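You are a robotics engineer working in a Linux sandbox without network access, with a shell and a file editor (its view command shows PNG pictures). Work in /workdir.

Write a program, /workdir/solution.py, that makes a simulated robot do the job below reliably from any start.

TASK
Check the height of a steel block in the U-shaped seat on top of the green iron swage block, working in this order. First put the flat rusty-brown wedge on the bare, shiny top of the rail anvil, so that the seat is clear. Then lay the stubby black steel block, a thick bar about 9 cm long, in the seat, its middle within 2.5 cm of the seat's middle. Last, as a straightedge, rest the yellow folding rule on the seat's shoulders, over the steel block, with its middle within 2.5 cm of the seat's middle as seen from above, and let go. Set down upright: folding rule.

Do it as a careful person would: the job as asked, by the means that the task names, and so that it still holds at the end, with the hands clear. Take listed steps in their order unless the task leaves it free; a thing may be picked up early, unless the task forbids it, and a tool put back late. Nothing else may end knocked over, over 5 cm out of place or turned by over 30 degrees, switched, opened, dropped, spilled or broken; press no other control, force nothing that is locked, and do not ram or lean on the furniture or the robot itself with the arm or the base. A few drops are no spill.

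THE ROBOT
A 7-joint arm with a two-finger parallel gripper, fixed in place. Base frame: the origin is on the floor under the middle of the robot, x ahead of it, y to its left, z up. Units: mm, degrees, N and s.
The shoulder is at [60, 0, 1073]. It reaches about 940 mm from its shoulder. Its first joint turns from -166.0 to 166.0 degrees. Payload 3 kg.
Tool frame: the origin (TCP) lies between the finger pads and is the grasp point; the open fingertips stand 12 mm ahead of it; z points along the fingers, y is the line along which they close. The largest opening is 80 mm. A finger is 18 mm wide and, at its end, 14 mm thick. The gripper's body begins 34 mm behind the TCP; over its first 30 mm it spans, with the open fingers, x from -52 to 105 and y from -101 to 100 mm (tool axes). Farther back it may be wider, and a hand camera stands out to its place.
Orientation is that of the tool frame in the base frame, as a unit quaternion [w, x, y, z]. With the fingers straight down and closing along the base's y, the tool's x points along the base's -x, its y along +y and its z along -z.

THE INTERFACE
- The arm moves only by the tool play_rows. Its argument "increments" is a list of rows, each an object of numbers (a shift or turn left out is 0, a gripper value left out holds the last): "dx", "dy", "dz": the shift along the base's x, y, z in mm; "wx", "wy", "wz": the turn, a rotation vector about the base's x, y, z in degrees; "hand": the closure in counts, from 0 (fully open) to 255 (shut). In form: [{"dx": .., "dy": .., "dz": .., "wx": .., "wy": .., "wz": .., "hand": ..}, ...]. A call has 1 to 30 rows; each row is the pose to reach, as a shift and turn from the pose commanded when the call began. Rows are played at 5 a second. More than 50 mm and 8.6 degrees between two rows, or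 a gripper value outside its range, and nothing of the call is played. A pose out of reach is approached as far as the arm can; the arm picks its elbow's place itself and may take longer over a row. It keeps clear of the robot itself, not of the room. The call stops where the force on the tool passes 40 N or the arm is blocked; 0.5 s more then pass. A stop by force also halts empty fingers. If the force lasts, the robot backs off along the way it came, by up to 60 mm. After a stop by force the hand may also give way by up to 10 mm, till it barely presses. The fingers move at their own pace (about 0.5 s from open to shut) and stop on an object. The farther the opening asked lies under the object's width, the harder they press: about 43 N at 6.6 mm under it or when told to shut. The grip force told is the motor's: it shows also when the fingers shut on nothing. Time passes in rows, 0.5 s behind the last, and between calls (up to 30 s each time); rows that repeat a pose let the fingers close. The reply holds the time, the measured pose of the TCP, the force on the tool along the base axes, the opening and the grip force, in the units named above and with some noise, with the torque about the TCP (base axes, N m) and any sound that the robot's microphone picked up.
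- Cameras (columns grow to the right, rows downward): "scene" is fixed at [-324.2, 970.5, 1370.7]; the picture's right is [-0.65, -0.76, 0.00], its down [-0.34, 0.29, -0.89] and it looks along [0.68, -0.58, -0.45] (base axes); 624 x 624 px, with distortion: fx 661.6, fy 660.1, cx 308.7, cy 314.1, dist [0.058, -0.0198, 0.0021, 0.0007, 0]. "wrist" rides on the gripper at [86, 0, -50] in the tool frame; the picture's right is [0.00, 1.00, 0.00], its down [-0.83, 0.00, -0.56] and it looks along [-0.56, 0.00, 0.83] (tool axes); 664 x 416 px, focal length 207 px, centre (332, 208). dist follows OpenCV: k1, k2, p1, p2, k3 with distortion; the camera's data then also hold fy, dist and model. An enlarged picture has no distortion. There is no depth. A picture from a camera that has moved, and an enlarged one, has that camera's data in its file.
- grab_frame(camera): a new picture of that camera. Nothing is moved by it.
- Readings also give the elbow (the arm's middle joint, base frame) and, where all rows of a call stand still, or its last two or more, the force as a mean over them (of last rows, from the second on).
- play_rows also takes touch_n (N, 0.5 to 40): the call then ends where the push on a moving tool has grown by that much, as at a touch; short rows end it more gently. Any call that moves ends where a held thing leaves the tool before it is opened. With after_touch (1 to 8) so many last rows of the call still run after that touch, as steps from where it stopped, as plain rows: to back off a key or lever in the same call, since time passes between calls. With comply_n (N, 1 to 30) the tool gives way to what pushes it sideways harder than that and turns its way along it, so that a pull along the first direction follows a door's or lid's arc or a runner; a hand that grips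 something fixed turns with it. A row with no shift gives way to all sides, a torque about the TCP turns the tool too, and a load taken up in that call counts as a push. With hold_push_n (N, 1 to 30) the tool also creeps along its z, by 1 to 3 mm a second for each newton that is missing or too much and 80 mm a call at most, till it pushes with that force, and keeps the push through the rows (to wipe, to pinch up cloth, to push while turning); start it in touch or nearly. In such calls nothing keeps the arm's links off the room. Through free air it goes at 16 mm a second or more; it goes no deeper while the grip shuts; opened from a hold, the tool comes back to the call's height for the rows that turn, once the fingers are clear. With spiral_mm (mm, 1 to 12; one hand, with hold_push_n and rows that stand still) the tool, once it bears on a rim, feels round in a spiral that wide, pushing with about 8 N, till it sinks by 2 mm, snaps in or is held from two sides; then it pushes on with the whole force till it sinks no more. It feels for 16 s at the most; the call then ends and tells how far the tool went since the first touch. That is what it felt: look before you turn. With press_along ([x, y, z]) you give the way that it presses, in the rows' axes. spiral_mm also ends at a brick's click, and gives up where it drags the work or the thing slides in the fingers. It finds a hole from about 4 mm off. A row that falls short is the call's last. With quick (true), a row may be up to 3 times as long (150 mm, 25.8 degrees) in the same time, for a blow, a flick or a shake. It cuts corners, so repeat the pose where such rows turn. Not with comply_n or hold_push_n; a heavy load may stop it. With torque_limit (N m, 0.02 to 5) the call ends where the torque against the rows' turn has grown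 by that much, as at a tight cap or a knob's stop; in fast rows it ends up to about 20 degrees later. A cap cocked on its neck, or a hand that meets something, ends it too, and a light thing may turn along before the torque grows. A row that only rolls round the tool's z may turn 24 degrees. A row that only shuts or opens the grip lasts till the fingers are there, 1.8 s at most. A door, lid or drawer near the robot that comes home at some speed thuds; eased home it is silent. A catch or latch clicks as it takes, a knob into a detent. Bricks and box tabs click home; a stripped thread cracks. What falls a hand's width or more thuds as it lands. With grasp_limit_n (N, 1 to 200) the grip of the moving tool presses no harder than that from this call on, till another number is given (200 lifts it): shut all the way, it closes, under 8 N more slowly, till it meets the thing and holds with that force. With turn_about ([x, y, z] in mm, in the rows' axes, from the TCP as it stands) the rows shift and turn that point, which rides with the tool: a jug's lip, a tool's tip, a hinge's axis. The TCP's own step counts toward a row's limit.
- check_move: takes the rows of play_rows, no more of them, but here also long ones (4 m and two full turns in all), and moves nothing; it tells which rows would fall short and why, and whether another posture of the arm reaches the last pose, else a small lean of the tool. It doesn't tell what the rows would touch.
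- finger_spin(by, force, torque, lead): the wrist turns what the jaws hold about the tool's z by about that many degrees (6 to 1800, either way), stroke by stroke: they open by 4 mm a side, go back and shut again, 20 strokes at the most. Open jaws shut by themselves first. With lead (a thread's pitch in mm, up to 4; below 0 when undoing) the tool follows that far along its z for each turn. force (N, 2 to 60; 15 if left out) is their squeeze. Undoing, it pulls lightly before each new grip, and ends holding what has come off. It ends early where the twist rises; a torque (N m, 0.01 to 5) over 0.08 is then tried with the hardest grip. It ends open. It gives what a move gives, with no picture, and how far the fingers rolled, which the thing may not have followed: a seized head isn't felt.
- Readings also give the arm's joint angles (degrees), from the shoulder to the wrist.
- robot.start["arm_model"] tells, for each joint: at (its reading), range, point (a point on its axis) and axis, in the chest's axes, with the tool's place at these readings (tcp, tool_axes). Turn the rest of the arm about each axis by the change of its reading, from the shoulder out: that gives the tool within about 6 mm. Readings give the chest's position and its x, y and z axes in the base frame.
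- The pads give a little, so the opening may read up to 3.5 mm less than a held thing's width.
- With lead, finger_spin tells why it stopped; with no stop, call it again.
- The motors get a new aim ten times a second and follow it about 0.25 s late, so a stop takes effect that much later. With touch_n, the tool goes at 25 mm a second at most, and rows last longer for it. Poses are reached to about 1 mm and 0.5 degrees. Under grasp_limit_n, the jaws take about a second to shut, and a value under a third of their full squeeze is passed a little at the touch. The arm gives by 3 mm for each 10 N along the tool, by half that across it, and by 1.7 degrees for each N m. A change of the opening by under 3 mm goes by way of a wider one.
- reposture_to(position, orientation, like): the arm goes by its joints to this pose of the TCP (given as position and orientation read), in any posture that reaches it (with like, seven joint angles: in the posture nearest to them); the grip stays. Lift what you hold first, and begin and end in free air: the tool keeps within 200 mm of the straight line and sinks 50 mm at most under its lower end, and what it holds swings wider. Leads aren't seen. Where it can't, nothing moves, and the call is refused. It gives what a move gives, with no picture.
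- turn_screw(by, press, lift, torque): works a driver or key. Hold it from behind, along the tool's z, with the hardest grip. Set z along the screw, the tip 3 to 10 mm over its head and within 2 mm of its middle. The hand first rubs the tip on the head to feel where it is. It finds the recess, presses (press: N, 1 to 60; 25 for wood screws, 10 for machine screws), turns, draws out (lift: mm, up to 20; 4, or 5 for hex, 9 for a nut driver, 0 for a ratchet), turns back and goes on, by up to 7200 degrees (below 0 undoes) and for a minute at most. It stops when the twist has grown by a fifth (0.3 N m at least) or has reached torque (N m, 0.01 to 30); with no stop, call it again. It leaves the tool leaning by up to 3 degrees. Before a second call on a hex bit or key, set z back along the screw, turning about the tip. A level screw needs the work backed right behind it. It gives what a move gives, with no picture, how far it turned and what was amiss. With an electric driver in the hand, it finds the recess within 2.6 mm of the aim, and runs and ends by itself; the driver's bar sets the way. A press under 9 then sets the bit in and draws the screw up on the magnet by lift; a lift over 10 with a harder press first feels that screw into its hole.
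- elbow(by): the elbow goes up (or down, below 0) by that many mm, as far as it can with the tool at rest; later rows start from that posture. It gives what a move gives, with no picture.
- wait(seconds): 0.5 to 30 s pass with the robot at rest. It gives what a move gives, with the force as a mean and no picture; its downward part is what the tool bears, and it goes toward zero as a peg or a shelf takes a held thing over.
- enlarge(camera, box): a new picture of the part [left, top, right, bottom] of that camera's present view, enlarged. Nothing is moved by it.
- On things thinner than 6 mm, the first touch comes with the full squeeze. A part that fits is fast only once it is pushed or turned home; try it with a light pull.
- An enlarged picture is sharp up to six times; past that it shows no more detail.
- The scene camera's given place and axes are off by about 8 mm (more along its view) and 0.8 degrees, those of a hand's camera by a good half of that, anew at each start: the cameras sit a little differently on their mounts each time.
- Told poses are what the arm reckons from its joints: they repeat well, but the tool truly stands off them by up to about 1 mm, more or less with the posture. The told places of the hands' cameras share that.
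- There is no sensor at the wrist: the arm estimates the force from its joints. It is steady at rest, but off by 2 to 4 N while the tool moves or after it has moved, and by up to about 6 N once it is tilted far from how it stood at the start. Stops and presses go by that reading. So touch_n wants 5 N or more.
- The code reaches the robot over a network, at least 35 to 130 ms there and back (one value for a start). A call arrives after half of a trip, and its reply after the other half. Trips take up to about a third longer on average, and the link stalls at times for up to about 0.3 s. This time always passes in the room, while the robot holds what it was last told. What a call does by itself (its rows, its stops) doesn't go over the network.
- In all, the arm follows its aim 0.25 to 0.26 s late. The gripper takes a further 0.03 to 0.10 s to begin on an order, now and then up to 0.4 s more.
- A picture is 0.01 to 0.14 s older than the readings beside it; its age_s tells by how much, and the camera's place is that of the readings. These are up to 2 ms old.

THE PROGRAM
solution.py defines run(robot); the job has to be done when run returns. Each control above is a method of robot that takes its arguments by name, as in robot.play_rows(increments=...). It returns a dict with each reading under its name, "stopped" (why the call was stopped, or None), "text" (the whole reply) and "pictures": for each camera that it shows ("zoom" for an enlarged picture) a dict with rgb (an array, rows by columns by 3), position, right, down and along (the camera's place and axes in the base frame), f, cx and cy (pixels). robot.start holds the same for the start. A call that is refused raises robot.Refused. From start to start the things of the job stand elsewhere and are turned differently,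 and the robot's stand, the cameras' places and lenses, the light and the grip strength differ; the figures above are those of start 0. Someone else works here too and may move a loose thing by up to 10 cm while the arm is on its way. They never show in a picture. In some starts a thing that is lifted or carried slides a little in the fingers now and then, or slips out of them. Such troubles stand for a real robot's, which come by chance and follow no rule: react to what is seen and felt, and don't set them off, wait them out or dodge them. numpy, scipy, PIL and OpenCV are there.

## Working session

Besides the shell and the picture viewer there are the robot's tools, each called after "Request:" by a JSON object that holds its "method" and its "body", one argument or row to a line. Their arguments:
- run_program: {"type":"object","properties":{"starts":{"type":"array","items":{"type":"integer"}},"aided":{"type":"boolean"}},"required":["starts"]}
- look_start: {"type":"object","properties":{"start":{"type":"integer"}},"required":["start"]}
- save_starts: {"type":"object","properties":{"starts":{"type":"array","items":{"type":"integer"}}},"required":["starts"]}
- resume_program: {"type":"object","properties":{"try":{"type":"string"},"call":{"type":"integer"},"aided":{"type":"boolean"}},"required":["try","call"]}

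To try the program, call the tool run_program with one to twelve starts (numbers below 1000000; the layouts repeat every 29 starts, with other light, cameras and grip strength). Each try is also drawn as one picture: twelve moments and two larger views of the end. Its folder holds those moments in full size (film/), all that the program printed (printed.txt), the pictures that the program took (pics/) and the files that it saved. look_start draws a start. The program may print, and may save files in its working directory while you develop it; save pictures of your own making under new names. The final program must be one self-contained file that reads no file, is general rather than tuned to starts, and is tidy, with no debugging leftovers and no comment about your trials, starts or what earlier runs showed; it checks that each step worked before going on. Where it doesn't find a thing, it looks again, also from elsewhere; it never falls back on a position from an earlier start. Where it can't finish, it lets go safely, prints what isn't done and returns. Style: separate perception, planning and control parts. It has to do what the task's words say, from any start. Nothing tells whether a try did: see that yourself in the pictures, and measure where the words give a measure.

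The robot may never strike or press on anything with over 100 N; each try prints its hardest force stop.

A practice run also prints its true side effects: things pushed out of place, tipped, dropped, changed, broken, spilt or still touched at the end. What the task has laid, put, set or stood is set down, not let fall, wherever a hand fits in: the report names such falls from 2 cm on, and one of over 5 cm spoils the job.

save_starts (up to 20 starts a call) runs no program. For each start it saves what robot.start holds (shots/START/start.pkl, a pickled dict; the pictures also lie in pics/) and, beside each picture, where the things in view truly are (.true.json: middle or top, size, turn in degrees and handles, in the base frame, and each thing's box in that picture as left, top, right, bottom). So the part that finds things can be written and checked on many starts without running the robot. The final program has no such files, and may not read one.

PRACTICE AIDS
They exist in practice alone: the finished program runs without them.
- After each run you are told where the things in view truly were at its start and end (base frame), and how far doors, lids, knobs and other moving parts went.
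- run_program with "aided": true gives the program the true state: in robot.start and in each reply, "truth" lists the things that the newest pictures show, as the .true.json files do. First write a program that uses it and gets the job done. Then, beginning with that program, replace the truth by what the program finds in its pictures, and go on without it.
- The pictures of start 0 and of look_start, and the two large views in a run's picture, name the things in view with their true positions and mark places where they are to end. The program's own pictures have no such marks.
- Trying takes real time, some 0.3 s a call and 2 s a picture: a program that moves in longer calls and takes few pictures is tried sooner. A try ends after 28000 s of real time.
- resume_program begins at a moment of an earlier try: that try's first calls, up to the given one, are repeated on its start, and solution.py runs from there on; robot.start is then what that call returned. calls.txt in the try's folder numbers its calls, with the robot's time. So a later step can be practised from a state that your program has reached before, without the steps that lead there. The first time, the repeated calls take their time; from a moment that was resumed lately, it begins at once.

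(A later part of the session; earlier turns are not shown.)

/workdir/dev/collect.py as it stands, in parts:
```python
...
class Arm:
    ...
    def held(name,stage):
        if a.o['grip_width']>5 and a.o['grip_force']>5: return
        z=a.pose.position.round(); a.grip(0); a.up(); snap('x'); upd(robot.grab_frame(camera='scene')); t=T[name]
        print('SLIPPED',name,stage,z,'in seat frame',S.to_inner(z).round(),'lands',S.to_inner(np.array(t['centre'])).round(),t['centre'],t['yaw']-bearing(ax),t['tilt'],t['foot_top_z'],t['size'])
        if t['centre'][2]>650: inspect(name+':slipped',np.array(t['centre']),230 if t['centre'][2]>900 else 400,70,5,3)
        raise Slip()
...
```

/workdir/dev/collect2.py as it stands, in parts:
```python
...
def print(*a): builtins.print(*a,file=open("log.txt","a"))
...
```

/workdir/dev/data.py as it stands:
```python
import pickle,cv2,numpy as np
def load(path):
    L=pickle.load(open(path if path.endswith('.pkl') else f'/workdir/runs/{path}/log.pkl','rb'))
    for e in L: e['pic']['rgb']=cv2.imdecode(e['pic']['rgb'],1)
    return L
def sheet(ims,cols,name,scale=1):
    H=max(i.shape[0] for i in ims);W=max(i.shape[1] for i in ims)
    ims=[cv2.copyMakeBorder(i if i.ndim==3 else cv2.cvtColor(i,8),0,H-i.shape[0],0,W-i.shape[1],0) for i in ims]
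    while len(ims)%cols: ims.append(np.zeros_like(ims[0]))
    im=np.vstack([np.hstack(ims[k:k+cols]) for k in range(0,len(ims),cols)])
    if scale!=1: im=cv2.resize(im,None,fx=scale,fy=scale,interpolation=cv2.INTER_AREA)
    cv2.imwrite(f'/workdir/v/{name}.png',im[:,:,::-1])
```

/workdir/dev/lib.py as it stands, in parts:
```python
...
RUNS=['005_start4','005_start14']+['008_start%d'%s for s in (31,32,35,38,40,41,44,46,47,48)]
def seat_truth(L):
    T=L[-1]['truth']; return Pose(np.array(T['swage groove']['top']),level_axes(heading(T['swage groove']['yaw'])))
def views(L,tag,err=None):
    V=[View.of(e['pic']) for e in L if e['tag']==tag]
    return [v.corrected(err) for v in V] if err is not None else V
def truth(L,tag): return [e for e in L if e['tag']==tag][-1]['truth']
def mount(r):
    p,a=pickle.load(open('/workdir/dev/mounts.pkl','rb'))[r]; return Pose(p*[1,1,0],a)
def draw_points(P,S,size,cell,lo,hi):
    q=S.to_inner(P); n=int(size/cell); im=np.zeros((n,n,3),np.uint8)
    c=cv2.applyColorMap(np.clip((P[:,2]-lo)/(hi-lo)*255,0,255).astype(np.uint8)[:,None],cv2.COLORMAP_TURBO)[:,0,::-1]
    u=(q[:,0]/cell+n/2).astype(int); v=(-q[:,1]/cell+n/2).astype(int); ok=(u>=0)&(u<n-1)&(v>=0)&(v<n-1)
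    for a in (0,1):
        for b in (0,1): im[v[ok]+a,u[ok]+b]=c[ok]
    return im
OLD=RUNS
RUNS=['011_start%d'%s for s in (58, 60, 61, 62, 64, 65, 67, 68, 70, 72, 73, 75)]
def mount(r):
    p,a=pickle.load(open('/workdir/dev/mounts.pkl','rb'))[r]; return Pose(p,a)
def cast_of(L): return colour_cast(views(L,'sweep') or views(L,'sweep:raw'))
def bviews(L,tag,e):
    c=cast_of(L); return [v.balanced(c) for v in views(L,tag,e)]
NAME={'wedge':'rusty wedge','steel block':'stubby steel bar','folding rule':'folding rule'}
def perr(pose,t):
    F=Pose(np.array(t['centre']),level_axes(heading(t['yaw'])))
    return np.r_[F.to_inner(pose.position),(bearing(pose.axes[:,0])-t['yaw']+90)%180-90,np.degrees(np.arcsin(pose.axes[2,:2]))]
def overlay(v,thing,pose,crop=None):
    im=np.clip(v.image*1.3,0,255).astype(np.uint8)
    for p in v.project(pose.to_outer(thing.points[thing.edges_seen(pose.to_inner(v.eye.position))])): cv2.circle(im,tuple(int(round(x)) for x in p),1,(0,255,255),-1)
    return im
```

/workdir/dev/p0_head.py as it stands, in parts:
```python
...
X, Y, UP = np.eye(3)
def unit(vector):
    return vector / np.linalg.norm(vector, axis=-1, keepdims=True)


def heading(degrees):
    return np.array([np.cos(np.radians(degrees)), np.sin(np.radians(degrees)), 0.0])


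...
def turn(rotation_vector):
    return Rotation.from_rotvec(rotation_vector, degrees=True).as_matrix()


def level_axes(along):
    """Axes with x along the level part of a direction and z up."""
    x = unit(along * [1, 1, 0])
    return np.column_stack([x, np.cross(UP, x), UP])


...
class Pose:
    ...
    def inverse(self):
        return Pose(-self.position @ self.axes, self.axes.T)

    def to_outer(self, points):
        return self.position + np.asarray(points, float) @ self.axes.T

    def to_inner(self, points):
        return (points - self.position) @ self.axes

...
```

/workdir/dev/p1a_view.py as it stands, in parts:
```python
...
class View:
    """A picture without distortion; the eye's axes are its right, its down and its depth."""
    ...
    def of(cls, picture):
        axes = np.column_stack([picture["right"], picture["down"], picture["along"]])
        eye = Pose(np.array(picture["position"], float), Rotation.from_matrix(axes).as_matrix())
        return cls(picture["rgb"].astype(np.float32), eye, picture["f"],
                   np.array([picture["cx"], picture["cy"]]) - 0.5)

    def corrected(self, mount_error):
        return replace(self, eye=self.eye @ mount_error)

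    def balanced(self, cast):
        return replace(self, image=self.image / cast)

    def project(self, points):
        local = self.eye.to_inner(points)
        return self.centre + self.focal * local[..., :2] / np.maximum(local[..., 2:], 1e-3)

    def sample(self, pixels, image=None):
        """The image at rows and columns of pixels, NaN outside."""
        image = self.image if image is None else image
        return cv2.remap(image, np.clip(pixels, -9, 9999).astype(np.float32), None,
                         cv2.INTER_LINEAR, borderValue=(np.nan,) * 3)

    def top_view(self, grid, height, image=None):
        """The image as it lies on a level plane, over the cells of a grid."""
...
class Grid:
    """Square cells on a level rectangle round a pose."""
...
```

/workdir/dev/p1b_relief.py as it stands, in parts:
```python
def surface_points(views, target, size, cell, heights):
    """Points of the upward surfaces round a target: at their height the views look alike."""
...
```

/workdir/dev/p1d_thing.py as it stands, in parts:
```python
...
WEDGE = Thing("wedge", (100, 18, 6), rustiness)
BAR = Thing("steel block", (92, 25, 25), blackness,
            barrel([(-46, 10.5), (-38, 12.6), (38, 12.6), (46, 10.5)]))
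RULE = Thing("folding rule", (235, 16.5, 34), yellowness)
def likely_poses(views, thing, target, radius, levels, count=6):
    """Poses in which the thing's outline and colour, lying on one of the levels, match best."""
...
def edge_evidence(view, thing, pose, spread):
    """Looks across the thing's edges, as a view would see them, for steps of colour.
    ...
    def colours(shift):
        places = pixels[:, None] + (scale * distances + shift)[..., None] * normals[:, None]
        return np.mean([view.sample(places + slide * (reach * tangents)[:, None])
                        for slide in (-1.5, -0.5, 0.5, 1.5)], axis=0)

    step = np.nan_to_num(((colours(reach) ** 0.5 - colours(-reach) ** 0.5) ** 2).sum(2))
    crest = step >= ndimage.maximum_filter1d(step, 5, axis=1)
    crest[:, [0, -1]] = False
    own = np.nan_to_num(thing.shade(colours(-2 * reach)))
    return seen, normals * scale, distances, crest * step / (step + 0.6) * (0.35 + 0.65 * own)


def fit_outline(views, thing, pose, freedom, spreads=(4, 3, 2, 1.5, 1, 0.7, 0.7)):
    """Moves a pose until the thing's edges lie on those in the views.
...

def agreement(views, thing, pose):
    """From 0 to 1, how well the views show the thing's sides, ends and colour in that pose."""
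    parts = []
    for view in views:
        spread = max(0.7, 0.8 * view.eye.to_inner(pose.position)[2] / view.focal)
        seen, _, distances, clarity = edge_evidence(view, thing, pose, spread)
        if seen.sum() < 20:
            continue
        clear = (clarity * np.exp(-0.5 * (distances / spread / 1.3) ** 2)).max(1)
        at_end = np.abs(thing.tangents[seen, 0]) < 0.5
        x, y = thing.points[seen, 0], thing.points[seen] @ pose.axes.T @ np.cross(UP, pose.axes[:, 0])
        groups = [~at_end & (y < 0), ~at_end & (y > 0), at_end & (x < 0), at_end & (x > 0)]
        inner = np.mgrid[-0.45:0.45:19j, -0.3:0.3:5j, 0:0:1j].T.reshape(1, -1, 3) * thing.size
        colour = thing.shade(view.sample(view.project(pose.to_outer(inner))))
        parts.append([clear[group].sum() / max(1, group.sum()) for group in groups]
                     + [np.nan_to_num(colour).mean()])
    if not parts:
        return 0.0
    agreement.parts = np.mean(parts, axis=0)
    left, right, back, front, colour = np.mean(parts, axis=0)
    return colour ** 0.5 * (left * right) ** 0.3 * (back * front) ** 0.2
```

```bash
cd /workdir && cat > /tmp/a.py <<'E'
exec(open('/workdir/dev/lib.py').read())
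FREE=(15,15,15,8,8,15)
def test(L,e,tag,thing,target,radius,levels):
    V=bviews(L,tag,e); T=truth(L,tag)[NAME[thing.name]]; t=time.time()
    C=likely_poses(V,thing,target,radius,levels); t1=time.time()-t
    F=[fit_outline(V,thing,p,FREE) for p in C]; A=[]; PP=[]
    for p in F: A.append(agreement(V,thing,p)); PP.append(agreement.parts)
    E=[perr(p,T) for p in F]; good=[np.linalg.norm(x[:3])<10 and abs(x[3])<10 for x in E]; k=int(np.argmax(A))
    print(r[-2:],tag,thing.name[:5],'rank',good.index(True) if any(good) else None,'best',E[k],'%.2f'%A[k],(PP[k]*100).astype(int),'false %.2f'%max([a for a,g in zip(A,good) if not g]+[0]),'t %.1f %.1f'%(t1,time.time()-t))
for what in sys.argv[1:]:
  for r in RUNS:
    L=load(r); S=seat_truth(L); e=mount(r); T=L[-1]['truth']; seat=S.position; bar=np.array(T['stubby steel bar']['centre'])
    side=S.axes[:,1]*np.sign(S.axes[:,1]@(bar-seat))
    if what=='w': test(L,e,'wedge',WEDGE,seat+UP*20,85,[985,1015])
    if what=='b': test(L,e,'wide',BAR,(seat+side*220)*[1,1,0]+UP*705,300,[705,845,985])
    if what=='B': test(L,e,'bar',BAR,bar+5,115,[705])
    if what=='r': test(L,e,'rule+',RULE,np.array(T['folding rule']['centre'])+[30,30,0],300,[705])
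E
(python3 /tmp/a.py w B > /tmp/o1 2>&1 &  python3 /tmp/a.py b r > /tmp/o2 2>&1; wait); cat /tmp/o1 /tmp/o2 | cut -c1-170
```

```text
58 wedge wedge rank 0 best [-0.9 -0.7  0.5 -0.3  0.1  2.3] 0.69 [65 66 71 84 94] false 0.34 t 0.2 0.6
60 wedge wedge rank 0 best [ 0.6 -0.1 -0.6  0.3 -1.5 -0.4] 0.62 [55 70 53 84 92] false 0.20 t 0.2 0.5
61 wedge wedge rank 0 best [-0.1  1.7 -0.2 -0.  -1.4  1.5] 0.63 [58 65 62 84 90] false 0.34 t 0.2 0.5
62 wedge wedge rank 0 best [ 0.3 -1.3 -0.3 -0.1 -1.2  0.7] 0.65 [56 73 61 80 95] false 0.20 t 0.2 0.5
64 wedge wedge rank 0 best [-0.4 -0.6 -0.7 -0.2 -0.3 -0.5] 0.63 [50 71 64 83 93] false 0.41 t 0.2 0.6
65 wedge wedge rank 0 best [ 0.  -0.   0.6 -0.  -1.4  2.2] 0.62 [56 69 51 82 94] false 0.36 t 0.2 0.6
67 wedge wedge rank 0 best [ 0.7 -0.7 -0.1  0.1 -1.3  0.6] 0.63 [58 70 55 85 88] false 0.35 t 0.2 0.6
68 wedge wedge rank 0 best [ 1.   0.1  0.1  0.1 -1.7 -0. ] 0.63 [57 71 52 88 91] false 0.34 t 0.2 0.6
70 wedge wedge rank 0 best [ 0.3  0.1 -0.6  0.1 -1.1 -2.8] 0.61 [52 73 53 82 92] false 0.37 t 0.2 0.7
72 wedge wedge rank 0 best [-0.1  0.5  0.2  0.1 -0.8  1.9] 0.63 [57 73 58 80 90] false 0.37 t 0.2 0.6
73 wedge wedge rank 0 best [ 0.9 -0.3  0.4  0.1 -1.1  0.6] 0.57 [48 70 49 76 92] false 0.42 t 0.2 0.6
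75 wedge wedge rank 0 best [-0.4 -0.6 -0.2 -0.  -1.6  1.8] 0.64 [55 71 64 81 93] false 0.22 t 0.2 0.5
58 bar steel rank 0 best [-0.2 -0.3  2.1 -0.6 -1.  -6.1] 0.51 [81 27 70 58 92] false 0.13 t 0.1 0.5
60 bar steel rank 0 best [ 0.1  0.1  2.9 -0.1 -0.5 -2.6] 0.55 [86 29 71 66 91] false 0.18 t 0.1 0.6
61 bar steel rank 0 best [-1.   2.7  2.3 -0.4 -0.3 -2.3] 0.61 [88 34 78 75 94] false 0.34 t 0.2 0.6
62 bar steel rank 0 best [ 0.2 -2.1  2.9 -0.3 -0.7 -2.7] 0.51 [79 25 70 62 92] false 0.15 t 0.2 0.6
64 bar steel rank 0 best [ 0.4  0.3  1.8 -0.4 -0.3 -4.8] 0.52 [82 27 70 61 90] false 0.16 t 0.2 0.6
65 bar steel rank 0 best [ 1.   1.1  4.3 -0.3  1.2 -3.9] 0.49 [77 26 60 59 91] false 0.14 t 0.2 0.6
67 bar steel rank 0 best [ 0.6 -0.7  3.1 -0.1  1.6 -1.1] 0.65 [88 41 81 76 94] false 0.43 t 0.2 0.6
68 bar steel rank 0 best [ 1.2 -0.   3.  -0.2  0.3 -2.4] 0.56 [84 29 78 65 94] false 0.24 t 0.1 0.5
70 bar steel rank 0 best [ 0.9 -0.2  2.4 -0.2  0.6 -2. ] 0.52 [82 25 78 60 92] false 0.20 t 0.1 0.5
72 bar steel rank 0 best [ 0.  -0.4  3.1 -0.2  0.1 -3.3] 0.56 [88 30 66 63 95] false 0.25 t 0.1 0.5
73 bar steel rank 0 best [ 1.5  0.2  3.8 -0.1  1.  -2.6] 0.51 [80 26 63 63 93] false 0.17 t 0.1 0.5
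75 bar steel rank 0 best [-0.7 -1.   1.1 -0.4 -1.2 -2.3] 0.53 [81 29 69 62 94] false 0.19 t 0.1 0.5
58 wide steel rank 0 best [-0.  -0.2  2.5  0.1  1.4 -6.2] 0.63 [87 46 80 61 90] false 0.26 t 0.4 0.8
60 wide steel rank 0 best [ 0.3  0.3  2.5 -0.  -0.4 -4.9] 0.64 [91 41 86 67 89] false 0.31 t 0.4 0.8
61 wide steel rank 0 best [-1.   2.6  3.1 -0.2  0.1 -0.4] 0.76 [92 60 89 76 94] false 0.40 t 0.4 0.8
62 wide steel rank 0 best [ 0.2 -2.   1.8 -0.1  0.4 -8.6] 0.62 [89 40 84 64 90] false 0.34 t 0.4 0.8
64 wide steel rank 0 best [0.1 3.1 2.3 5.  5.2 1.4] 0.41 [53 24 83 49 82] false 0.35 t 0.4 0.8
65 wide steel rank 0 best [ 0.9  1.   3.1 -0.4  0.6 -5.5] 0.57 [85 35 80 54 92] false 0.30 t 0.4 0.8
67 wide steel rank 0 best [ 0.9 -0.6  2.8 -0.1  0.1 -2.4] 0.77 [92 64 89 77 92] false 0.45 t 0.4 0.9
68 wide steel rank 0 best [ 1.2  0.   2.6 -0.1  0.1 -0.5] 0.71 [91 54 86 67 93] false 0.31 t 0.4 0.8
70 wide steel rank 0 best [ 0.6  1.7  0.2  3.5 -0.  -1.7] 0.46 [51 34 83 50 83] false 0.26 t 0.4 0.8
72 wide steel rank 0 best [ 0.2 -0.6  1.9  0.2  1.2 -3.6] 0.73 [89 54 89 74 95] false 0.30 t 0.4 0.8
73 wide steel rank 0 best [ 1.3  1.6  0.5  2.8 -2.6  2.6] 0.43 [55 25 80 48 86] false 0.37 t 0.3 0.7
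75 wide steel rank 0 best [-0.6 -1.   1.3 -0.1  0.6 -2.5] 0.60 [88 38 78 64 91] false 0.28 t 0.3 0.7
58 rule+ foldi rank 0 best [-0.2 -1.3  1.1 -0.1 -0.2 -4.2] 0.78 [80 78 76 77 99] false 0.50 t 0.6 1.0
60 rule+ foldi rank 0 best [ 0.7  1.1 -0.2  0.1 -2.6 -3.9] 0.82 [ 67  91  87  86 100] false 0.48 t 0.7 1.1
61 rule+ foldi rank 0 best [-0.5  2.7 -1.6 -0.1 -0.6 -2.4] 0.81 [71 92 75 86 99] false 0.48 t 0.6 1.1
62 rule+ foldi rank 0 best [ 0.5 -1.9  0.5  0.4 -1.5 -4.3] 0.74 [63 83 82 69 99] false 0.49 t 0.8 1.3
64 rule+ foldi rank 0 best [-0.3 -0.7  2.8 -0.1  3.7 -6.9] 0.76 [69 78 81 77 99] false 0.47 t 0.8 1.3
65 rule+ foldi rank 0 best [ 0.7  0.5  1.  -0.1 -0.5 -3.9] 0.79 [65 87 83 84 99] false 0.47 t 0.6 1.1
67 rule+ foldi rank 0 best [ 1.   0.4 -0.6  0.1 -0.4 -2.5] 0.79 [70 90 76 81 99] false 0.49 t 0.6 1.0
68 rule+ foldi rank 0 best [ 1.9  0.   0.2  0.1 -0.4 -2.1] 0.78 [67 87 76 83 99] false 0.47 t 0.5 0.9
70 rule+ foldi rank 0 best [ 0.7 -0.7  0.6 -0.2  1.6 -4.4] 0.75 [ 61  88  74  78 100] false 0.47 t 0.5 0.9
72 rule+ foldi rank 0 best [ 0.1 -0.2 -0.3  0.   0.4 -3.5] 0.72 [58 89 70 75 99] false 0.50 t 0.5 0.9
73 rule+ foldi rank 0 best [ 2.  -0.6  2.6  0.4 -0.3 -9. ] 0.75 [64 84 85 70 99] false 0.47 t 0.5 1.0
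75 rule+ foldi rank 0 best [ 0.2 -0.9  0.4 -0.1  0.2 -3.3] 0.76 [70 84 75 73 98] false 0.50 t 0.6 1.1
```

```bash
cd /workdir && cat >> dev/p1d_thing.py <<'E'
def locate(views, thing, guesses):
    """The pose near one of the guesses that the views agree with best, and that agreement."""
    level = [fit_outline(views, thing, guess, (15, 15, 10, 0.1, 0.1, 10)) for guess in guesses]
    level += [fit_outline(views, thing, pose @ Pose(side * 4 * Y, np.eye(3)),
                          (15, 15, 10, 0.1, 0.1, 10), (2, 1.5, 1, 0.7))
              for pose in level[:2] for side in (-1, 1)]
    freedom = (15, 15, 10, 0.1 if thing.round else 15, 15, 15)
    tilted = [fit_outline(views, thing, guess, freedom) for guess in guesses]
    scores = [agreement(views, thing, pose) for pose in level]
    scores += [agreement(views, thing, pose) - 0.06 for pose in tilted]
    return (level + tilted)[int(np.argmax(scores))], max(scores)


E
cat > /tmp/a.py <<'E'
exec(open('/workdir/dev/lib.py').read())
R={}
def test(L,e,tag,thing,target,radius,levels,extra=[],key=None):
    V=bviews(L,tag,e)
    if not V: return
    T=truth(L,tag)[NAME[thing.name]]
    if target is None: target=np.array(T['centre'])+4
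    p,a=locate(V,thing,extra+likely_poses(V,thing,target,radius,levels)); E=perr(p,T)
    good=np.linalg.norm(E[:3])<12 and abs(E[3])<10
    R.setdefault(key or (tag,thing.name),[]).append((r[-2:],good,a,E,S.to_inner(p.position)))
ALL=[705,845,880,985,1015]
for r in (RUNS if sys.argv[1]=='n' else OLD):
    L=load(r); S=seat_truth(L); e=mount(r); T=L[-1]['truth']; seat=S.position; bar=np.array(T['stubby steel bar']['centre'])
    side=S.axes[:,1]*np.sign(S.axes[:,1]@(bar-seat))
    if r in RUNS:
        test(L,e,'wide',BAR,(seat+side*220)*[1,1,0]+UP*705,300,[705])
        test(L,e,'wide2',BAR,(seat-side*220)*[1,1,0]+UP*705,300,ALL)
        test(L,e,'rule+',BAR,np.array(T['folding rule']['centre']),250,[705])
        test(L,e,'anvil',BAR,S.to_outer([220,0,-140]),120,ALL)
        test(L,e,'wedge',BAR,seat,85,[985])
        test(L,e,'anvil',WEDGE,S.to_outer([220,0,-140]),120,ALL[:3])
        test(L,e,'wide',WEDGE,(seat+side*220)*[1,1,0]+UP*705,300,[705,845])
        test(L,e,'wide2',WEDGE,(seat-side*220)*[1,1,0]+UP*705,300,[705,845])
        test(L,e,'wide',RULE,(seat+side*220)*[1,1,0]+UP*705,200,[705])
    else:
        test(L,e,'seat:zoom',WEDGE,seat,85,ALL[3:])
        test(L,e,'wedge_done:zoom',WEDGE,S.to_outer([220,0,-140]),100,[845])
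        test(L,e,'bar_done:zoom',BAR,seat,85,[985],[S@Pose(np.array([0,y,12.]),level_axes(Y)) for y in (-12,12)])
        test(L,e,'rule_done:zoom',RULE,seat,100,[1015])
        test(L,e,'rule_done:zoom',BAR,seat,85,[985],[S@Pose(np.array([0,y,12.]),level_axes(Y)) for y in (-12,12)])
        test(L,e,'folding rule:slipped:zoom',RULE,None,100,[705])
        test(L,e,'stubby steel bar:slipped:zoom',BAR,None,100,[705])
for k,v in R.items():
    g=[x for x in v if x[1]]; print(k,'true',sorted(int(x[2]*100) for x in g),'maxerr',np.abs([x[3] for x in g]).max(0) if g else '','FALSE',sorted([(int(x[2]*100),x[0]) for x in v if not x[1]])[-4:],[x[4].round() for x in sorted(v,key=lambda x:x[2]) if not x[1]][-1:])
E
(python3 /tmp/a.py n > /tmp/o1 2>&1 &  python3 /tmp/a.py o > /tmp/o2 2>&1; wait); cat /tmp/o1 /tmp/o2 | cut -c1-250
```

```text
('wide', 'steel block') true [58, 58, 60, 61, 61, 63, 63, 65, 71, 72, 75, 76] maxerr [1.5 2.6 4.2 0.4 0.  0. ] FALSE [] []
('wide2', 'steel block') true [] maxerr  FALSE [(32, '68'), (36, '72'), (43, '61'), (54, '67')] [array([ 276.,  114., -270.])]
('rule+', 'steel block') true [] maxerr  FALSE [(30, '60'), (31, '75'), (32, '72'), (39, '67')] [array([-172., -609., -282.])]
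('anvil', 'steel block') true [] maxerr  FALSE [(34, '61'), (36, '58'), (36, '68'), (40, '67')] [array([ 290.,   85., -274.])]
('wedge', 'steel block') true [] maxerr  FALSE [(23, '67'), (23, '68'), (25, '70'), (28, '75')] [array([118., -16.,  15.])]
('anvil', 'wedge') true [] maxerr  FALSE [(39, '64'), (40, '60'), (40, '61'), (41, '58')] [array([ 204.,  -64., -264.])]
('wide', 'wedge') true [] maxerr  FALSE [(50, '75'), (53, '60'), (56, '65'), (62, '67')] [array([  82.,  -61., -263.])]
('wide2', 'wedge') true [] maxerr  FALSE [(27, '72'), (29, '60'), (32, '61'), (38, '67')] [array([ 257.,   58., -264.])]
('wide', 'folding rule') true [] maxerr  FALSE [(4, '61'), (18, '60'), (26, '72'), (27, '58')] [array([-161., -407., -269.])]
('seat:zoom', 'wedge') true [69] maxerr [0.5 0.5 1.4 1.  0.  0. ] FALSE [(16, '44'), (16, '47'), (16, '48'), (21, 't4')] [array([-29.,   3.,   3.])]
('wedge_done:zoom', 'wedge') true [58, 62, 62, 63, 63, 63, 65, 66] maxerr [ 2.4  1.2 10.7  0.5  0.   0. ] FALSE [(32, 't4'), (33, '31'), (33, '46'), (62, '32')] [array([ 221.,   -2., -118.])]
('bar_done:zoom', 'steel block') true [51, 54, 64, 66, 67, 67, 67, 70] maxerr [4.1 4.5 7.9 1.4 0.  0. ] FALSE [(19, '44'), (20, '48'), (46, '32'), (69, '38')] [array([  0., -12.,  26.])]
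('rule_done:zoom', 'folding rule') true [44, 60, 62, 62, 68, 70, 70, 70, 73, 73] maxerr [7.3 3.2 9.8 0.6 0.  0. ] FALSE [(0, '44'), (1, '46')] [array([72.,  3., 49.])]
('rule_done:zoom', 'steel block') true [26, 32, 34, 36, 37, 40, 42, 68] maxerr [2.9 3.3 7.7 0.5 0.  0. ] FALSE [(17, '48'), (20, '44'), (32, '32'), (47, '38')] [array([ -0., -12.,  24.])]
('folding rule:slipped:zoom', 'folding rule') true [67, 78] maxerr [ 0.7  3.2 10.7  0.1  0.   0. ] FALSE [] []
('stubby steel bar:slipped:zoom', 'steel block') true [50, 55] maxerr [0.3 0.1 7.4 0.4 0.  0. ] FALSE [] []
```

```bash
cd /workdir && cat > /tmp/a.py <<'E'
exec(open('/workdir/dev/lib.py').read())
ims=[]
for r,tag,thing,sg,lv in (('011_start67','wide2',BAR,-1,[705,845,880,985,1015]),('011_start67','wide',WEDGE,1,[705,845]),('011_start65','wide',WEDGE,1,[705,845])):
    L=load(r); S=seat_truth(L); e=mount(r); T=L[-1]['truth']; seat=S.position; bar=np.array(T['stubby steel bar']['centre'])
    side=S.axes[:,1]*np.sign(S.axes[:,1]@(bar-seat)); V=bviews(L,tag,e)
    p,a=locate(V,thing,likely_poses(V,thing,(seat+sg*side*220)*[1,1,0]+UP*705,300,lv)); print(agreement(V,thing,p),agreement.parts*100)
    for v in V:
        c=v.project(p.position); ims.append(cv2.resize(cv2.getRectSubPix(overlay(v,thing,p),(130,130),tuple(c)),None,fx=2.3,fy=2.3))
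sheet(ims,4,'a')
E
python3 /tmp/a.py
```

```text
0.5408313484215053 [46.1 91.3 47.2 56.1 83.7]
0.6811033978943656 [91.4 78.4 51.9 51.3 96.2]
0.6253577866888763 [80.7 79.4 42.  44.4 99.9]
```

View /workdir/v/a.png

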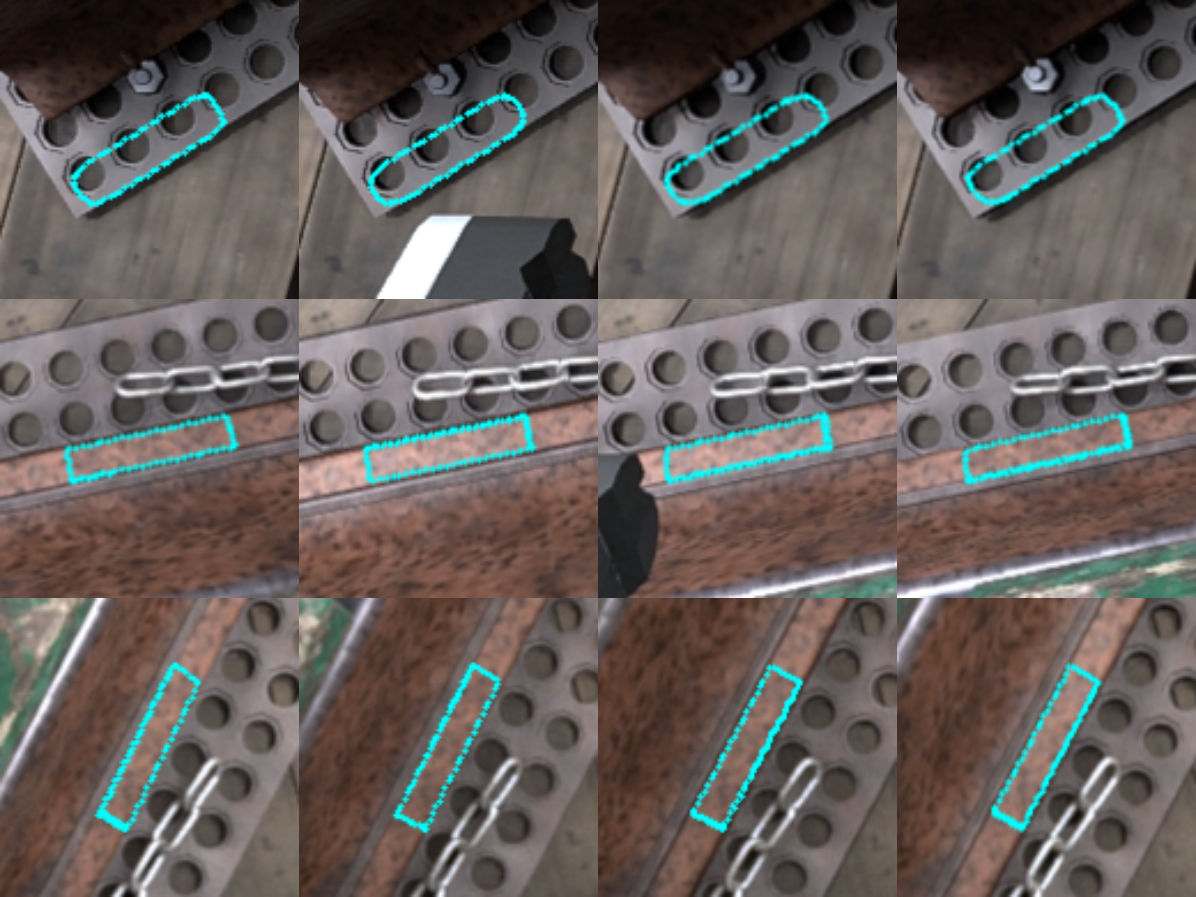

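```bash
cd /workdir && python3 - <<'E'
s=open('dev/p1d_thing.py').read()
a=s.index('def agreement'); b=s.index('def locate')
s=s[:a]+'''def agreement(views, thing, pose):
    """From 0 to 1, how well the views show the thing's sides, ends and colour in that pose."""
    along = np.arange(-thing.size[0] / 2 - 11, thing.size[0] / 2 + 12, 2.0)
    beyond = np.abs(along) - thing.size[0] / 2
    sideways = unit(np.cross(UP, pose.axes[:, 0]))
    middle = pose.position + along[:, None] * pose.axes[:, 0]
    strip = middle[:, None] + np.linspace(-5, 5, 7)[:, None] * sideways
    parts = []
    for view in views:
        spread = max(0.7, 0.8 * view.eye.to_inner(pose.position)[2] / view.focal)
        seen, _, distances, clarity = edge_evidence(view, thing, pose, spread)
        clear = (clarity * np.exp(-0.5 * (distances / spread / 1.3) ** 2)).max(1)
        points, at_end = thing.points[seen], np.abs(thing.tangents[seen, 0]) < 0.5
        colours = view.sample(view.project(strip))
        profile = np.sqrt(colours).mean(1)
        inner = np.nan_to_num(profile[beyond < -8])
        roughness = np.median(((inner[2:] - inner[:-2]) ** 2).sum(1))
        part = [np.nan_to_num(thing.shade(colours[beyond < -3])).mean()]
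        for sign in (-1, 1):
            side = ~at_end & (sign * points @ (sideways @ pose.axes) > 0)
            end = at_end & (sign * points[:, 0] > 0)
            within, without = (profile[(sign * along > 0) & (np.abs(beyond - offset) < 5)].mean(0)
                               for offset in (-8, 8))
            contrast = np.nan_to_num(((within - without) ** 2).sum())
            distinct = contrast / (contrast + 4 * roughness + 0.1)
            part += [clear[side].sum() / max(1, side.sum()),
                     clear[end].sum() / max(1, end.sum()) * distinct]
        parts.append(part)
    colour, left, back, right, front = np.mean(parts, axis=0)
    agreement.parts = np.mean(parts, axis=0)
    return colour ** 0.5 * (left * right) ** 0.25 * (back * front) ** 0.25


'''+s[b:]
open('dev/p1d_thing.py','w').write(s)
E
cat > /tmp/a.py <<'E'
exec(open('/workdir/dev/lib.py').read())
R={}
def test(L,e,tag,thing,target,radius,levels,extra=[],key=None):
    V=bviews(L,tag,e)
    if not V: return
    T=truth(L,tag)[NAME[thing.name]]
    if target is None: target=np.array(T['centre'])+4
    p,a=locate(V,thing,extra+likely_poses(V,thing,target,radius,levels)); E=perr(p,T)
    good=np.linalg.norm(E[:2])<10 and abs(E[2])<20 and abs(E[3])<10
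    R.setdefault(key or (tag,thing.name),[]).append((r[-2:],good,a,E,S.to_inner(p.position)))
ALL=[705,845,880,985,1015]
for r in (RUNS if sys.argv[1]=='n' else OLD):
    L=load(r); S=seat_truth(L); e=mount(r); T=L[-1]['truth']; seat=S.position; bar=np.array(T['stubby steel bar']['centre'])
    side=S.axes[:,1]*np.sign(S.axes[:,1]@(bar-seat))
    if r in RUNS:
        test(L,e,'wedge',WEDGE,seat,85,ALL[3:])
        test(L,e,'bar',BAR,None,100,[705])
        test(L,e,'rule',RULE,None,100,[705])
        test(L,e,'wide',BAR,(seat+side*220)*[1,1,0]+UP*705,300,[705])
        test(L,e,'wide2',BAR,(seat-side*220)*[1,1,0]+UP*705,300,[705])
        test(L,e,'rule+',BAR,np.array(T['folding rule']['centre']),250,[705])
        test(L,e,'anvil',BAR,S.to_outer([220,0,-140]),120,ALL[:2])
        test(L,e,'anvil',WEDGE,S.to_outer([220,0,-140]),120,ALL[:3])
        test(L,e,'wide',WEDGE,(seat+side*220)*[1,1,0]+UP*705,300,[705,845])
        test(L,e,'wide2',WEDGE,(seat-side*220)*[1,1,0]+UP*705,300,[705,845])
    else:
        # depth of the mount from the wedge's true height
        V=bviews(L,'block:zoom',e); p,a=locate(V,WEDGE,likely_poses(V,WEDGE,seat,85,[1005,1015,1025])); e=Pose(e.position+[0,0,p.position[2]-1019],e.axes)
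        test(L,e,'seat:zoom',WEDGE,seat,85,ALL[3:])
        test(L,e,'wedge_done:zoom',WEDGE,S.to_outer([220,0,-140]),100,[845])
        test(L,e,'bar_done:zoom',BAR,seat,85,[985],[S@Pose(np.array([0,y,12.]),level_axes(Y)) for y in (-12,12)])
        test(L,e,'rule_done:zoom',RULE,seat,100,[1015])
        test(L,e,'rule_done:zoom',BAR,seat,85,[985],[S@Pose(np.array([0,y,12.]),level_axes(Y)) for y in (-12,12)])
        test(L,e,'folding rule:slipped:zoom',RULE,None,100,[705])
        test(L,e,'stubby steel bar:slipped:zoom',BAR,None,100,[705])
        M=pickle.load(open('/workdir/dev/mounts.pkl','rb')); M[r]=(e.position,e.axes); pickle.dump(M,open('/tmp/m.pkl','wb')); os.replace('/tmp/m.pkl','/workdir/dev/mounts.pkl')
for k,v in R.items():
    g=[x for x in v if x[1]]; print(k,'true',sorted(int(x[2]*100) for x in g),'maxerr',np.abs([x[3] for x in g]).max(0) if g else '','FALSE',sorted([(int(x[2]*100),x[0]) for x in v if not x[1]])[-3:],[x[4].round() for x in sorted(v,key=lambda x:x[2]) if not x[1]][-1:])
E
cp /tmp/a.py dev/test_find.py
(python3 /tmp/a.py n > /tmp/o1 2>&1 &  python3 /tmp/a.py o > /tmp/o2 2>&1; wait); cat /tmp/o1 /tmp/o2 | cut -c1-250
```

```text
('wedge', 'wedge') true [52, 57, 59, 59, 59, 60, 60, 60, 61, 62, 63, 68] maxerr [0.9 1.7 1.  0.8 0.  0. ] FALSE [] []
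('bar', 'steel block') true [47, 48, 49, 50, 50, 50, 51, 51, 53, 54, 58, 61] maxerr [1.6 2.6 4.8 0.5 0.  0. ] FALSE [] []
('rule', 'folding rule') true [61, 63, 64, 65, 67, 67, 68, 70, 71, 71, 72, 73] maxerr [1.8 2.3 2.3 0.3 0.  0.1] FALSE [] []
('wide', 'steel block') true [55, 56, 58, 58, 58, 59, 60, 62, 66, 68, 71, 71] maxerr [1.5 2.6 4.2 0.4 0.  0. ] FALSE [] []
('wide2', 'steel block') true [] maxerr  FALSE [(32, '75'), (42, '61'), (49, '67')] [array([ 292.,   87., -278.])]
('rule+', 'steel block') true [] maxerr  FALSE [(29, '65'), (30, '60'), (31, '75')] [array([ -21., -598., -258.])]
('anvil', 'steel block') true [] maxerr  FALSE [(27, '58'), (27, '61'), (33, '67')] [array([ 290.,   85., -274.])]
('anvil', 'wedge') true [] maxerr  FALSE [(21, '61'), (21, '65'), (22, '75')] [array([ 240.,  -43., -142.])]
('wide', 'wedge') true [] maxerr  FALSE [(32, '73'), (34, '65'), (38, '67')] [array([  82.,  -61., -263.])]
('wide2', 'wedge') true [] maxerr  FALSE [(22, '72'), (25, '67'), (26, '61')] [array([ 319.,   19., -269.])]
('seat:zoom', 'wedge') true [65] maxerr [0.6 0.4 3.5 0.8 0.  0. ] FALSE [(14, '40'), (14, '41'), (16, 't4')] [array([-29.,   8.,  29.])]
('wedge_done:zoom', 'wedge') true [58, 62, 62, 63, 63, 63, 63, 65, 66] maxerr [2.4 1.2 1.7 0.6 0.  0. ] FALSE [(18, '31'), (18, '46'), (20, 't4')] [array([ 240.,   42., -144.])]
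('bar_done:zoom', 'steel block') true [50, 58, 58, 59, 60, 61, 64, 68] maxerr [4.1 4.6 8.9 0.3 0.  0. ] FALSE [(14, '44'), (23, '40'), (25, '31')] [array([-10.,   9.,  11.])]
('rule_done:zoom', 'folding rule') true [47, 47, 49, 51, 52, 52, 54, 55, 56, 56] maxerr [3.4 3.2 4.7 0.7 1.1 2.8] FALSE [(0, '44'), (0, '46')] [array([72.,  3., 47.])]
('rule_done:zoom', 'steel block') true [18, 19, 23, 24, 26, 27, 29, 30, 33, 61] maxerr [3.1 2.8 6.7 1.  0.  0. ] FALSE [(13, '48'), (16, '44')] [array([ -2., -20.,   5.])]
('folding rule:slipped:zoom', 'folding rule') true [67, 71] maxerr [ 0.7  3.2 12.4  0.1  0.   0. ] FALSE [] []
('stubby steel bar:slipped:zoom', 'steel block') true [41, 55] maxerr [0.4 1.2 2.5 1.3 0.  0. ] FALSE [] []
```

```bash
cd /workdir && cat > /tmp/a.py <<'E'
exec(open('/workdir/dev/lib.py').read())
ims=[]
for r,tag in (('011_start67','bar'),('011_start65','bar'),('008_start32','bar_done:zoom'),('008_start38','bar_done:zoom')):
    L=load(r); S=seat_truth(L); e=mount(r); T=truth(L,tag)['stubby steel bar']; V=bviews(L,tag,e)
    p=Pose(np.array(T['centre']),level_axes(heading(T['yaw'])))
    for v in V[:3]:
        g=Grid(p,(115,55),0.25); im=np.nan_to_num(v.top_view(g,p.position[2])); im=(255*(im/255)**0.6).clip(0,255).astype(np.uint8)
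        for x in range(-46,47,4):
            for y in (-13,13): cv2.circle(im,(230+4*x,110+4*y),0,(0,255,255))
        for y in range(-13,13,2):
            for x in (-46,46): cv2.circle(im,(230+4*x,110+4*y),0,(0,255,255))
        ims.append(im)
sheet(ims,3,'a')
E
python3 /tmp/a.py
```

```text
(no output)
```

View /workdir/v/a.png

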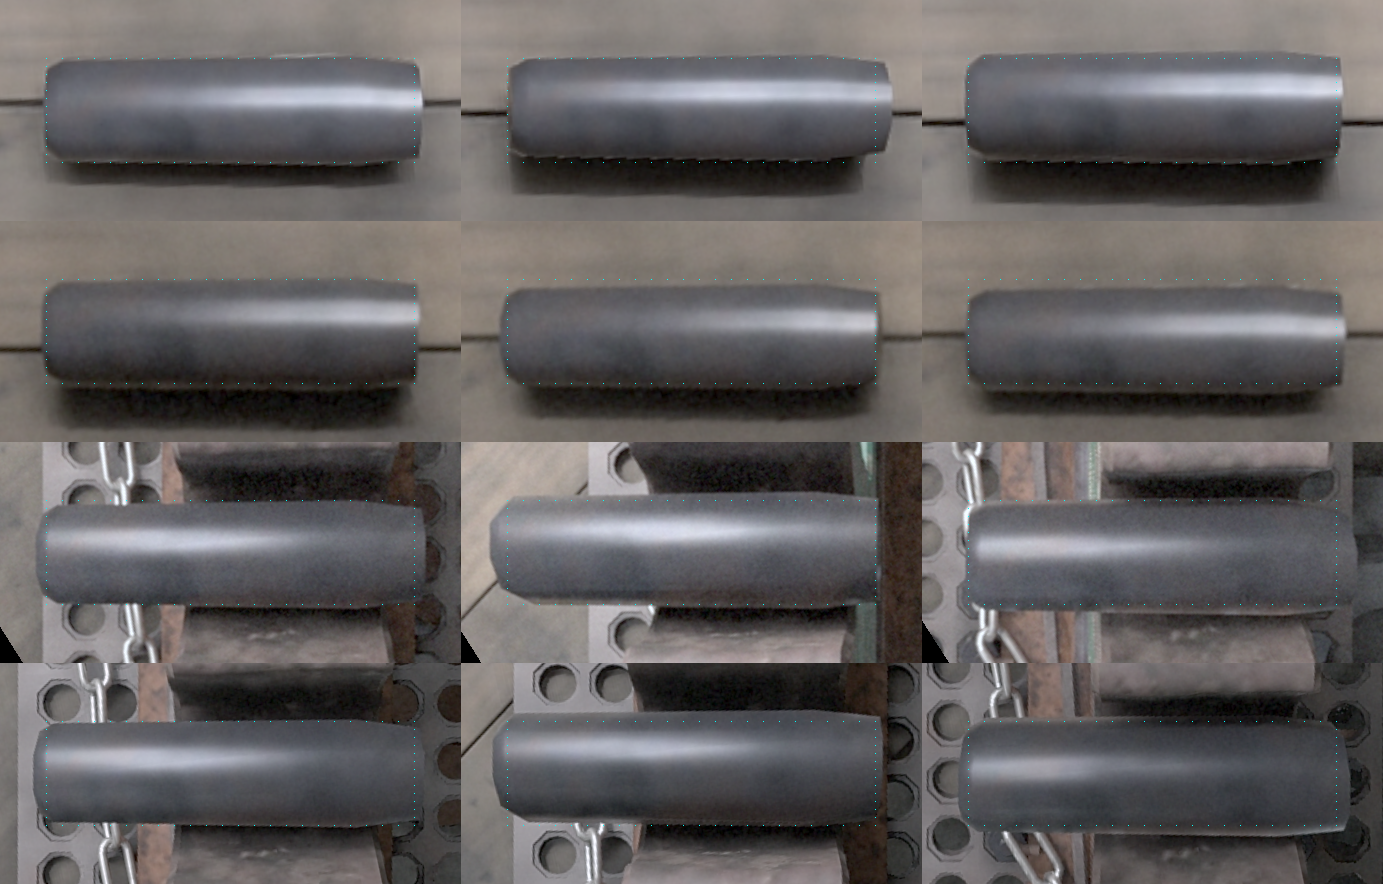

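```bash
cd /workdir && python3 - <<'E'
s=open('dev/p1d_thing.py').read()
s=s.replace("own = np.nan_to_num(thing.shade(colours(-2 * reach)))","own = np.nan_to_num(thing.shade(colours(-reach - scale * thing.size[1] / 5)))")
s=s.replace("(-38, 12.6), (38, 12.6)","(-39, 12.8), (39, 12.8)").replace("(92, 25, 25)","(92, 26, 26)")
open('dev/p1d_thing.py','w').write(s)
s=open('dev/test_find.py').read()
s='\n'.join(l for l in s.split('\n') if 'depth of the mount' not in l and "V=bviews(L,'block:zoom',e); p,a" not in l and 'M=pickle' not in l)
open('dev/test_find.py','w').write(s)
E
cat > /tmp/b.py <<'E'
exec(open('/workdir/dev/lib.py').read())
rng=np.random.default_rng(0)
for thing in (WEDGE,BAR,RULE):
  n=NAME[thing.name]; H=[];I=[]
  for r in OLD:
    L=load(r); e=mount(r); c=cast_of(L)
    ev=lambda t:[x for x in L if x['tag']==f'{n}:{t}:raw']
    if not ev('grip'): continue
    x=ev('hover')[-1]; v=View.of(x['pic']).corrected(e).balanced(c); T=x['truth'][n]
    g=Pose(np.array(T['centre'])+rng.normal(0,[2,2,1]),level_axes(heading(T['yaw']+1)))
    p=fit_outline([v],thing,g,(10,10,0.3,0.1,0.1,5)); H.append(np.r_[perr(p,T)[:4],agreement([v],thing,p)*100])
    x0=ev('grip')[-1]; T0=x0['truth'][n]; held=Pose(*x0['tool']).inverse()@Pose(np.array(T0['centre']),level_axes(heading(T0['yaw'])))
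    for t in ('pre',):
      for x in ev(t):
        if x['width']<5: continue
        v=View.of(x['pic']).corrected(e).balanced(c); T=x['truth'][n]; tool=Pose(*x['tool'])
        F=[fit_outline([v],thing,tool@Pose(np.zeros(3),turn(Y*d))@held,(10,0.5,6,0.3,15,1.5)) for d in (-20,-10,0,10,20)]
        A=[agreement([v],thing,p) for p in F]; p=F[int(np.argmax(A))]
        I.append((r[-2:],perr(p,T)[[0,2,4]].round().astype(int).tolist(),T['tilt'],int(max(A)*100),(tool.to_inner(np.array(T['centre']))-held.position)[[0,2]].round().astype(int).tolist()))
  print(n,'hover maxerr',np.abs(H).max(0)[:4],sorted(int(h[4]) for h in H)); print(*I,sep=' ')
E
(python3 dev/test_find.py n > /tmp/o1 2>&1 &  (python3 dev/test_find.py o; python3 /tmp/b.py) > /tmp/o2 2>&1; wait); cat /tmp/o1 /tmp/o2 | cut -c1-700
```

```text
('wedge', 'wedge') true [53, 58, 60, 60, 61, 61, 62, 62, 63, 64, 65, 69] maxerr [0.9 1.6 1.2 1.  0.  0. ] FALSE [] []
('bar', 'steel block') true [68, 69, 69, 70, 72, 73, 73, 74, 74, 75, 76, 77] maxerr [1.5 2.9 4.3 0.4 0.  0. ] FALSE [] []
('rule', 'folding rule') true [61, 65, 65, 66, 67, 67, 69, 70, 72, 73, 73, 73] maxerr [1.8 2.3 2.2 0.4 0.  0.1] FALSE [] []
('wide', 'steel block') true [63, 63, 64, 66, 67, 68, 69, 69, 72, 72, 74, 74] maxerr [1.5 2.8 3.6 0.5 0.  0. ] FALSE [] []
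('wide2', 'steel block') true [] maxerr  FALSE [(33, '60'), (41, '61'), (50, '67')] [array([ 292.,   87., -277.])]
('rule+', 'steel block') true [] maxerr  FALSE [(31, '60'), (32, '65'), (32, '75')] [array([ -26., -593., -242.])]
('anvil', 'steel block') true [] maxerr  FALSE [(29, '67'), (31, '68'), (32, '58')] [array([ 158.,   14., -139.])]
('anvil', 'wedge') true [] maxerr  FALSE [(22, '75'), (24, '65'), (25, '60')] [array([ 234.,  -38., -137.])]
('wide', 'wedge') true [] maxerr  FALSE [(31, '73'), (34, '65'), (37, '67')] [array([  82.,  -61., -263.])]
('wide2', 'wedge') true [] maxerr  FALSE [(23, '72'), (26, '61'), (28, '67')] [array([ 257.,   64., -262.])]
('seat:zoom', 'wedge') true [67] maxerr [0.6 0.3 3.  0.1 0.  0. ] FALSE [(14, '46'), (15, '41'), (16, 't4')] [array([39.,  2., 30.])]
('wedge_done:zoom', 'wedge') true [65, 66, 66, 67, 67, 67, 68, 68, 69] maxerr [2.4 1.3 1.9 0.6 0.  0. ] FALSE [(20, 't4'), (21, '46'), (22, '31')] [array([ 240.,  -42., -142.])]
('bar_done:zoom', 'steel block') true [61, 63, 67, 67, 68, 69, 71, 72] maxerr [4.3 5.  9.1 0.5 0.  0. ] FALSE [(17, '44'), (22, '31'), (27, '40')] [array([-3.,  7., 14.])]
('rule_done:zoom', 'folding rule') true [49, 51, 51, 54, 54, 54, 55, 57, 58, 59] maxerr [3.3 3.2 4.7 0.7 1.2 2.7] FALSE [(0, '44'), (0, '46')] [array([72.,  3., 47.])]
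('rule_done:zoom', 'steel block') true [19, 26, 27, 28, 30, 31, 34, 65] maxerr [3.1 3.1 6.6 0.7 0.  0. ] FALSE [(18, '44'), (21, '31'), (24, '14')] [array([ 28., 109.,  21.])]
('folding rule:slipped:zoom', 'folding rule') true [65, 73] maxerr [ 0.7  7.8 12.3  0.   0.   0. ] FALSE [] []
('stubby steel bar:slipped:zoom', 'steel block') true [69, 73] maxerr [0.3 0.2 2.7 0.4 0.  0. ] FALSE [] []
rusty wedge hover maxerr [4.9 6.8 1.2 2.3] [51, 51, 51, 53, 58, 61, 61, 62, 62, 62, 64, 70]
('14', [3, -4, 3], 2, 70, [0, 0]) ('32', [2, -4, 5], 4, 66, [0, 1]) ('35', [6, -2, 2], 1, 60, [1, 0]) ('38', [2, -4, 2], 3, 64, [0, 0]) ('40', [3, -4, 2], 3, 68, [1, 0]) ('41', [-3, -3, -1], 4, 61, [1, 1]) ('44', [-2, -3, -3], 1, 66, [2, 0]) ('47', [-2, -3, -3], 2, 62, [0, 0]) ('48', [-3, -3, -3], 2, 59, [0, 0])
stubby steel bar hover maxerr [2.7 7.8 1.9 0.4] [47, 54, 57, 60, 64, 67, 68, 69, 70, 70, 71, 72]
('t4', [2, 2, -3], 8, 29, [0, 3]) ('14', [-3, 6, 5], 0, 47, [0, 1]) ('31', [1, 5, 2], 1, 56, [0, 0]) ('32', [2, 4, -2], 5, 67, [-1, 2]) ('35', [-2, 6, 1], 1, 46, [1, 1]) ('38', [1, 5, 3], 0, 71, [0, 0]) ('40', [0, 5, 4], 0, 73, [0, 0]) ('41', [1, 3, -3], 5, 66, [0, 2]) ('46', [1, 4, 1], 0, 53, [-1, 0]) ('47', [-5, 4, 4], 0, 35, [0, 0])
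folding rule hover maxerr [5.  6.8 1.8 0.8] [0, 0, 0, 0, 0, 0, 0, 0, 12, 31, 47, 60]
('t4', [-5, 1, -25], 0, 0, [2, 0]) ('14', [-1, 0, -20], 1, 0, [-1, 0]) ('31', [1, 9, -21], 0, 0, [-1, 0]) ('32', [-1, -8, 8], 0, 21, [-1, 0]) ('35', [-2, -6, -7], 0, 0, [-1, 0]) ('38', [-3, -3, -3], 0, 0, [1, 0]) ('40', [-2, -1, -20], 0, 0, [0, 0]) ('41', [-3, -1, -4], 0, 0, [1, 0]) ('47', [-2, -3, -2], 0, 42, [0, 0]) ('48', [2, -19, 18], 0, 43, [-1, 1])
```

```bash
cd /workdir && cat > /tmp/a.py <<'E'
exec(open('/workdir/dev/lib.py').read())
ims=[]
for r in RUNS[:12:3]:
    L=load(r); S=seat_truth(L); e=mount(r); T=L[-1]['truth']; seat=S.position; bar=np.array(T['stubby steel bar']['centre'])
    side=S.axes[:,1]*np.sign(S.axes[:,1]@(bar-seat))
    for tag,c in (('rule+',np.array(T['folding rule']['centre'])),('wide',seat+side*220),('wide2',seat-side*220)):
        t=time.time(); c=c*[1,1,0]+UP*705
        P=surface_points(views(L,tag,e),c,800,3,np.arange(600,1090,3.))
        h,b=np.histogram(P[:,2],np.arange(598.5,1090,3)); print(r,tag,b[h.argmax()]+1.5,h.max(),round(time.time()-t,1),end='; ')
        ims.append(draw_points(P,Pose(c,S.axes),800,2.2,650,1050))
sheet(ims,3,'a')
E
python3 /tmp/a.py
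```

```text
011_start58 rule+ 705.0 19756 1.3; 011_start58 wide 705.0 18729 0.8; 011_start58 wide2 705.0 2120 1.0; 011_start62 rule+ 705.0 18893 1.2; 011_start62 wide 705.0 10675 1.1; 011_start62 wide2 705.0 3399 1.1; 011_start67 rule+ 705.0 16501 1.0; 011_start67 wide 705.0 21484 1.0; 011_start67 wide2 714.0 2605 0.9; 011_start72 rule+ 705.0 15038 1.0; 011_start72 wide 705.0 17443 1.3; 011_start72 wide2 714.0 1880 0.9; 
```

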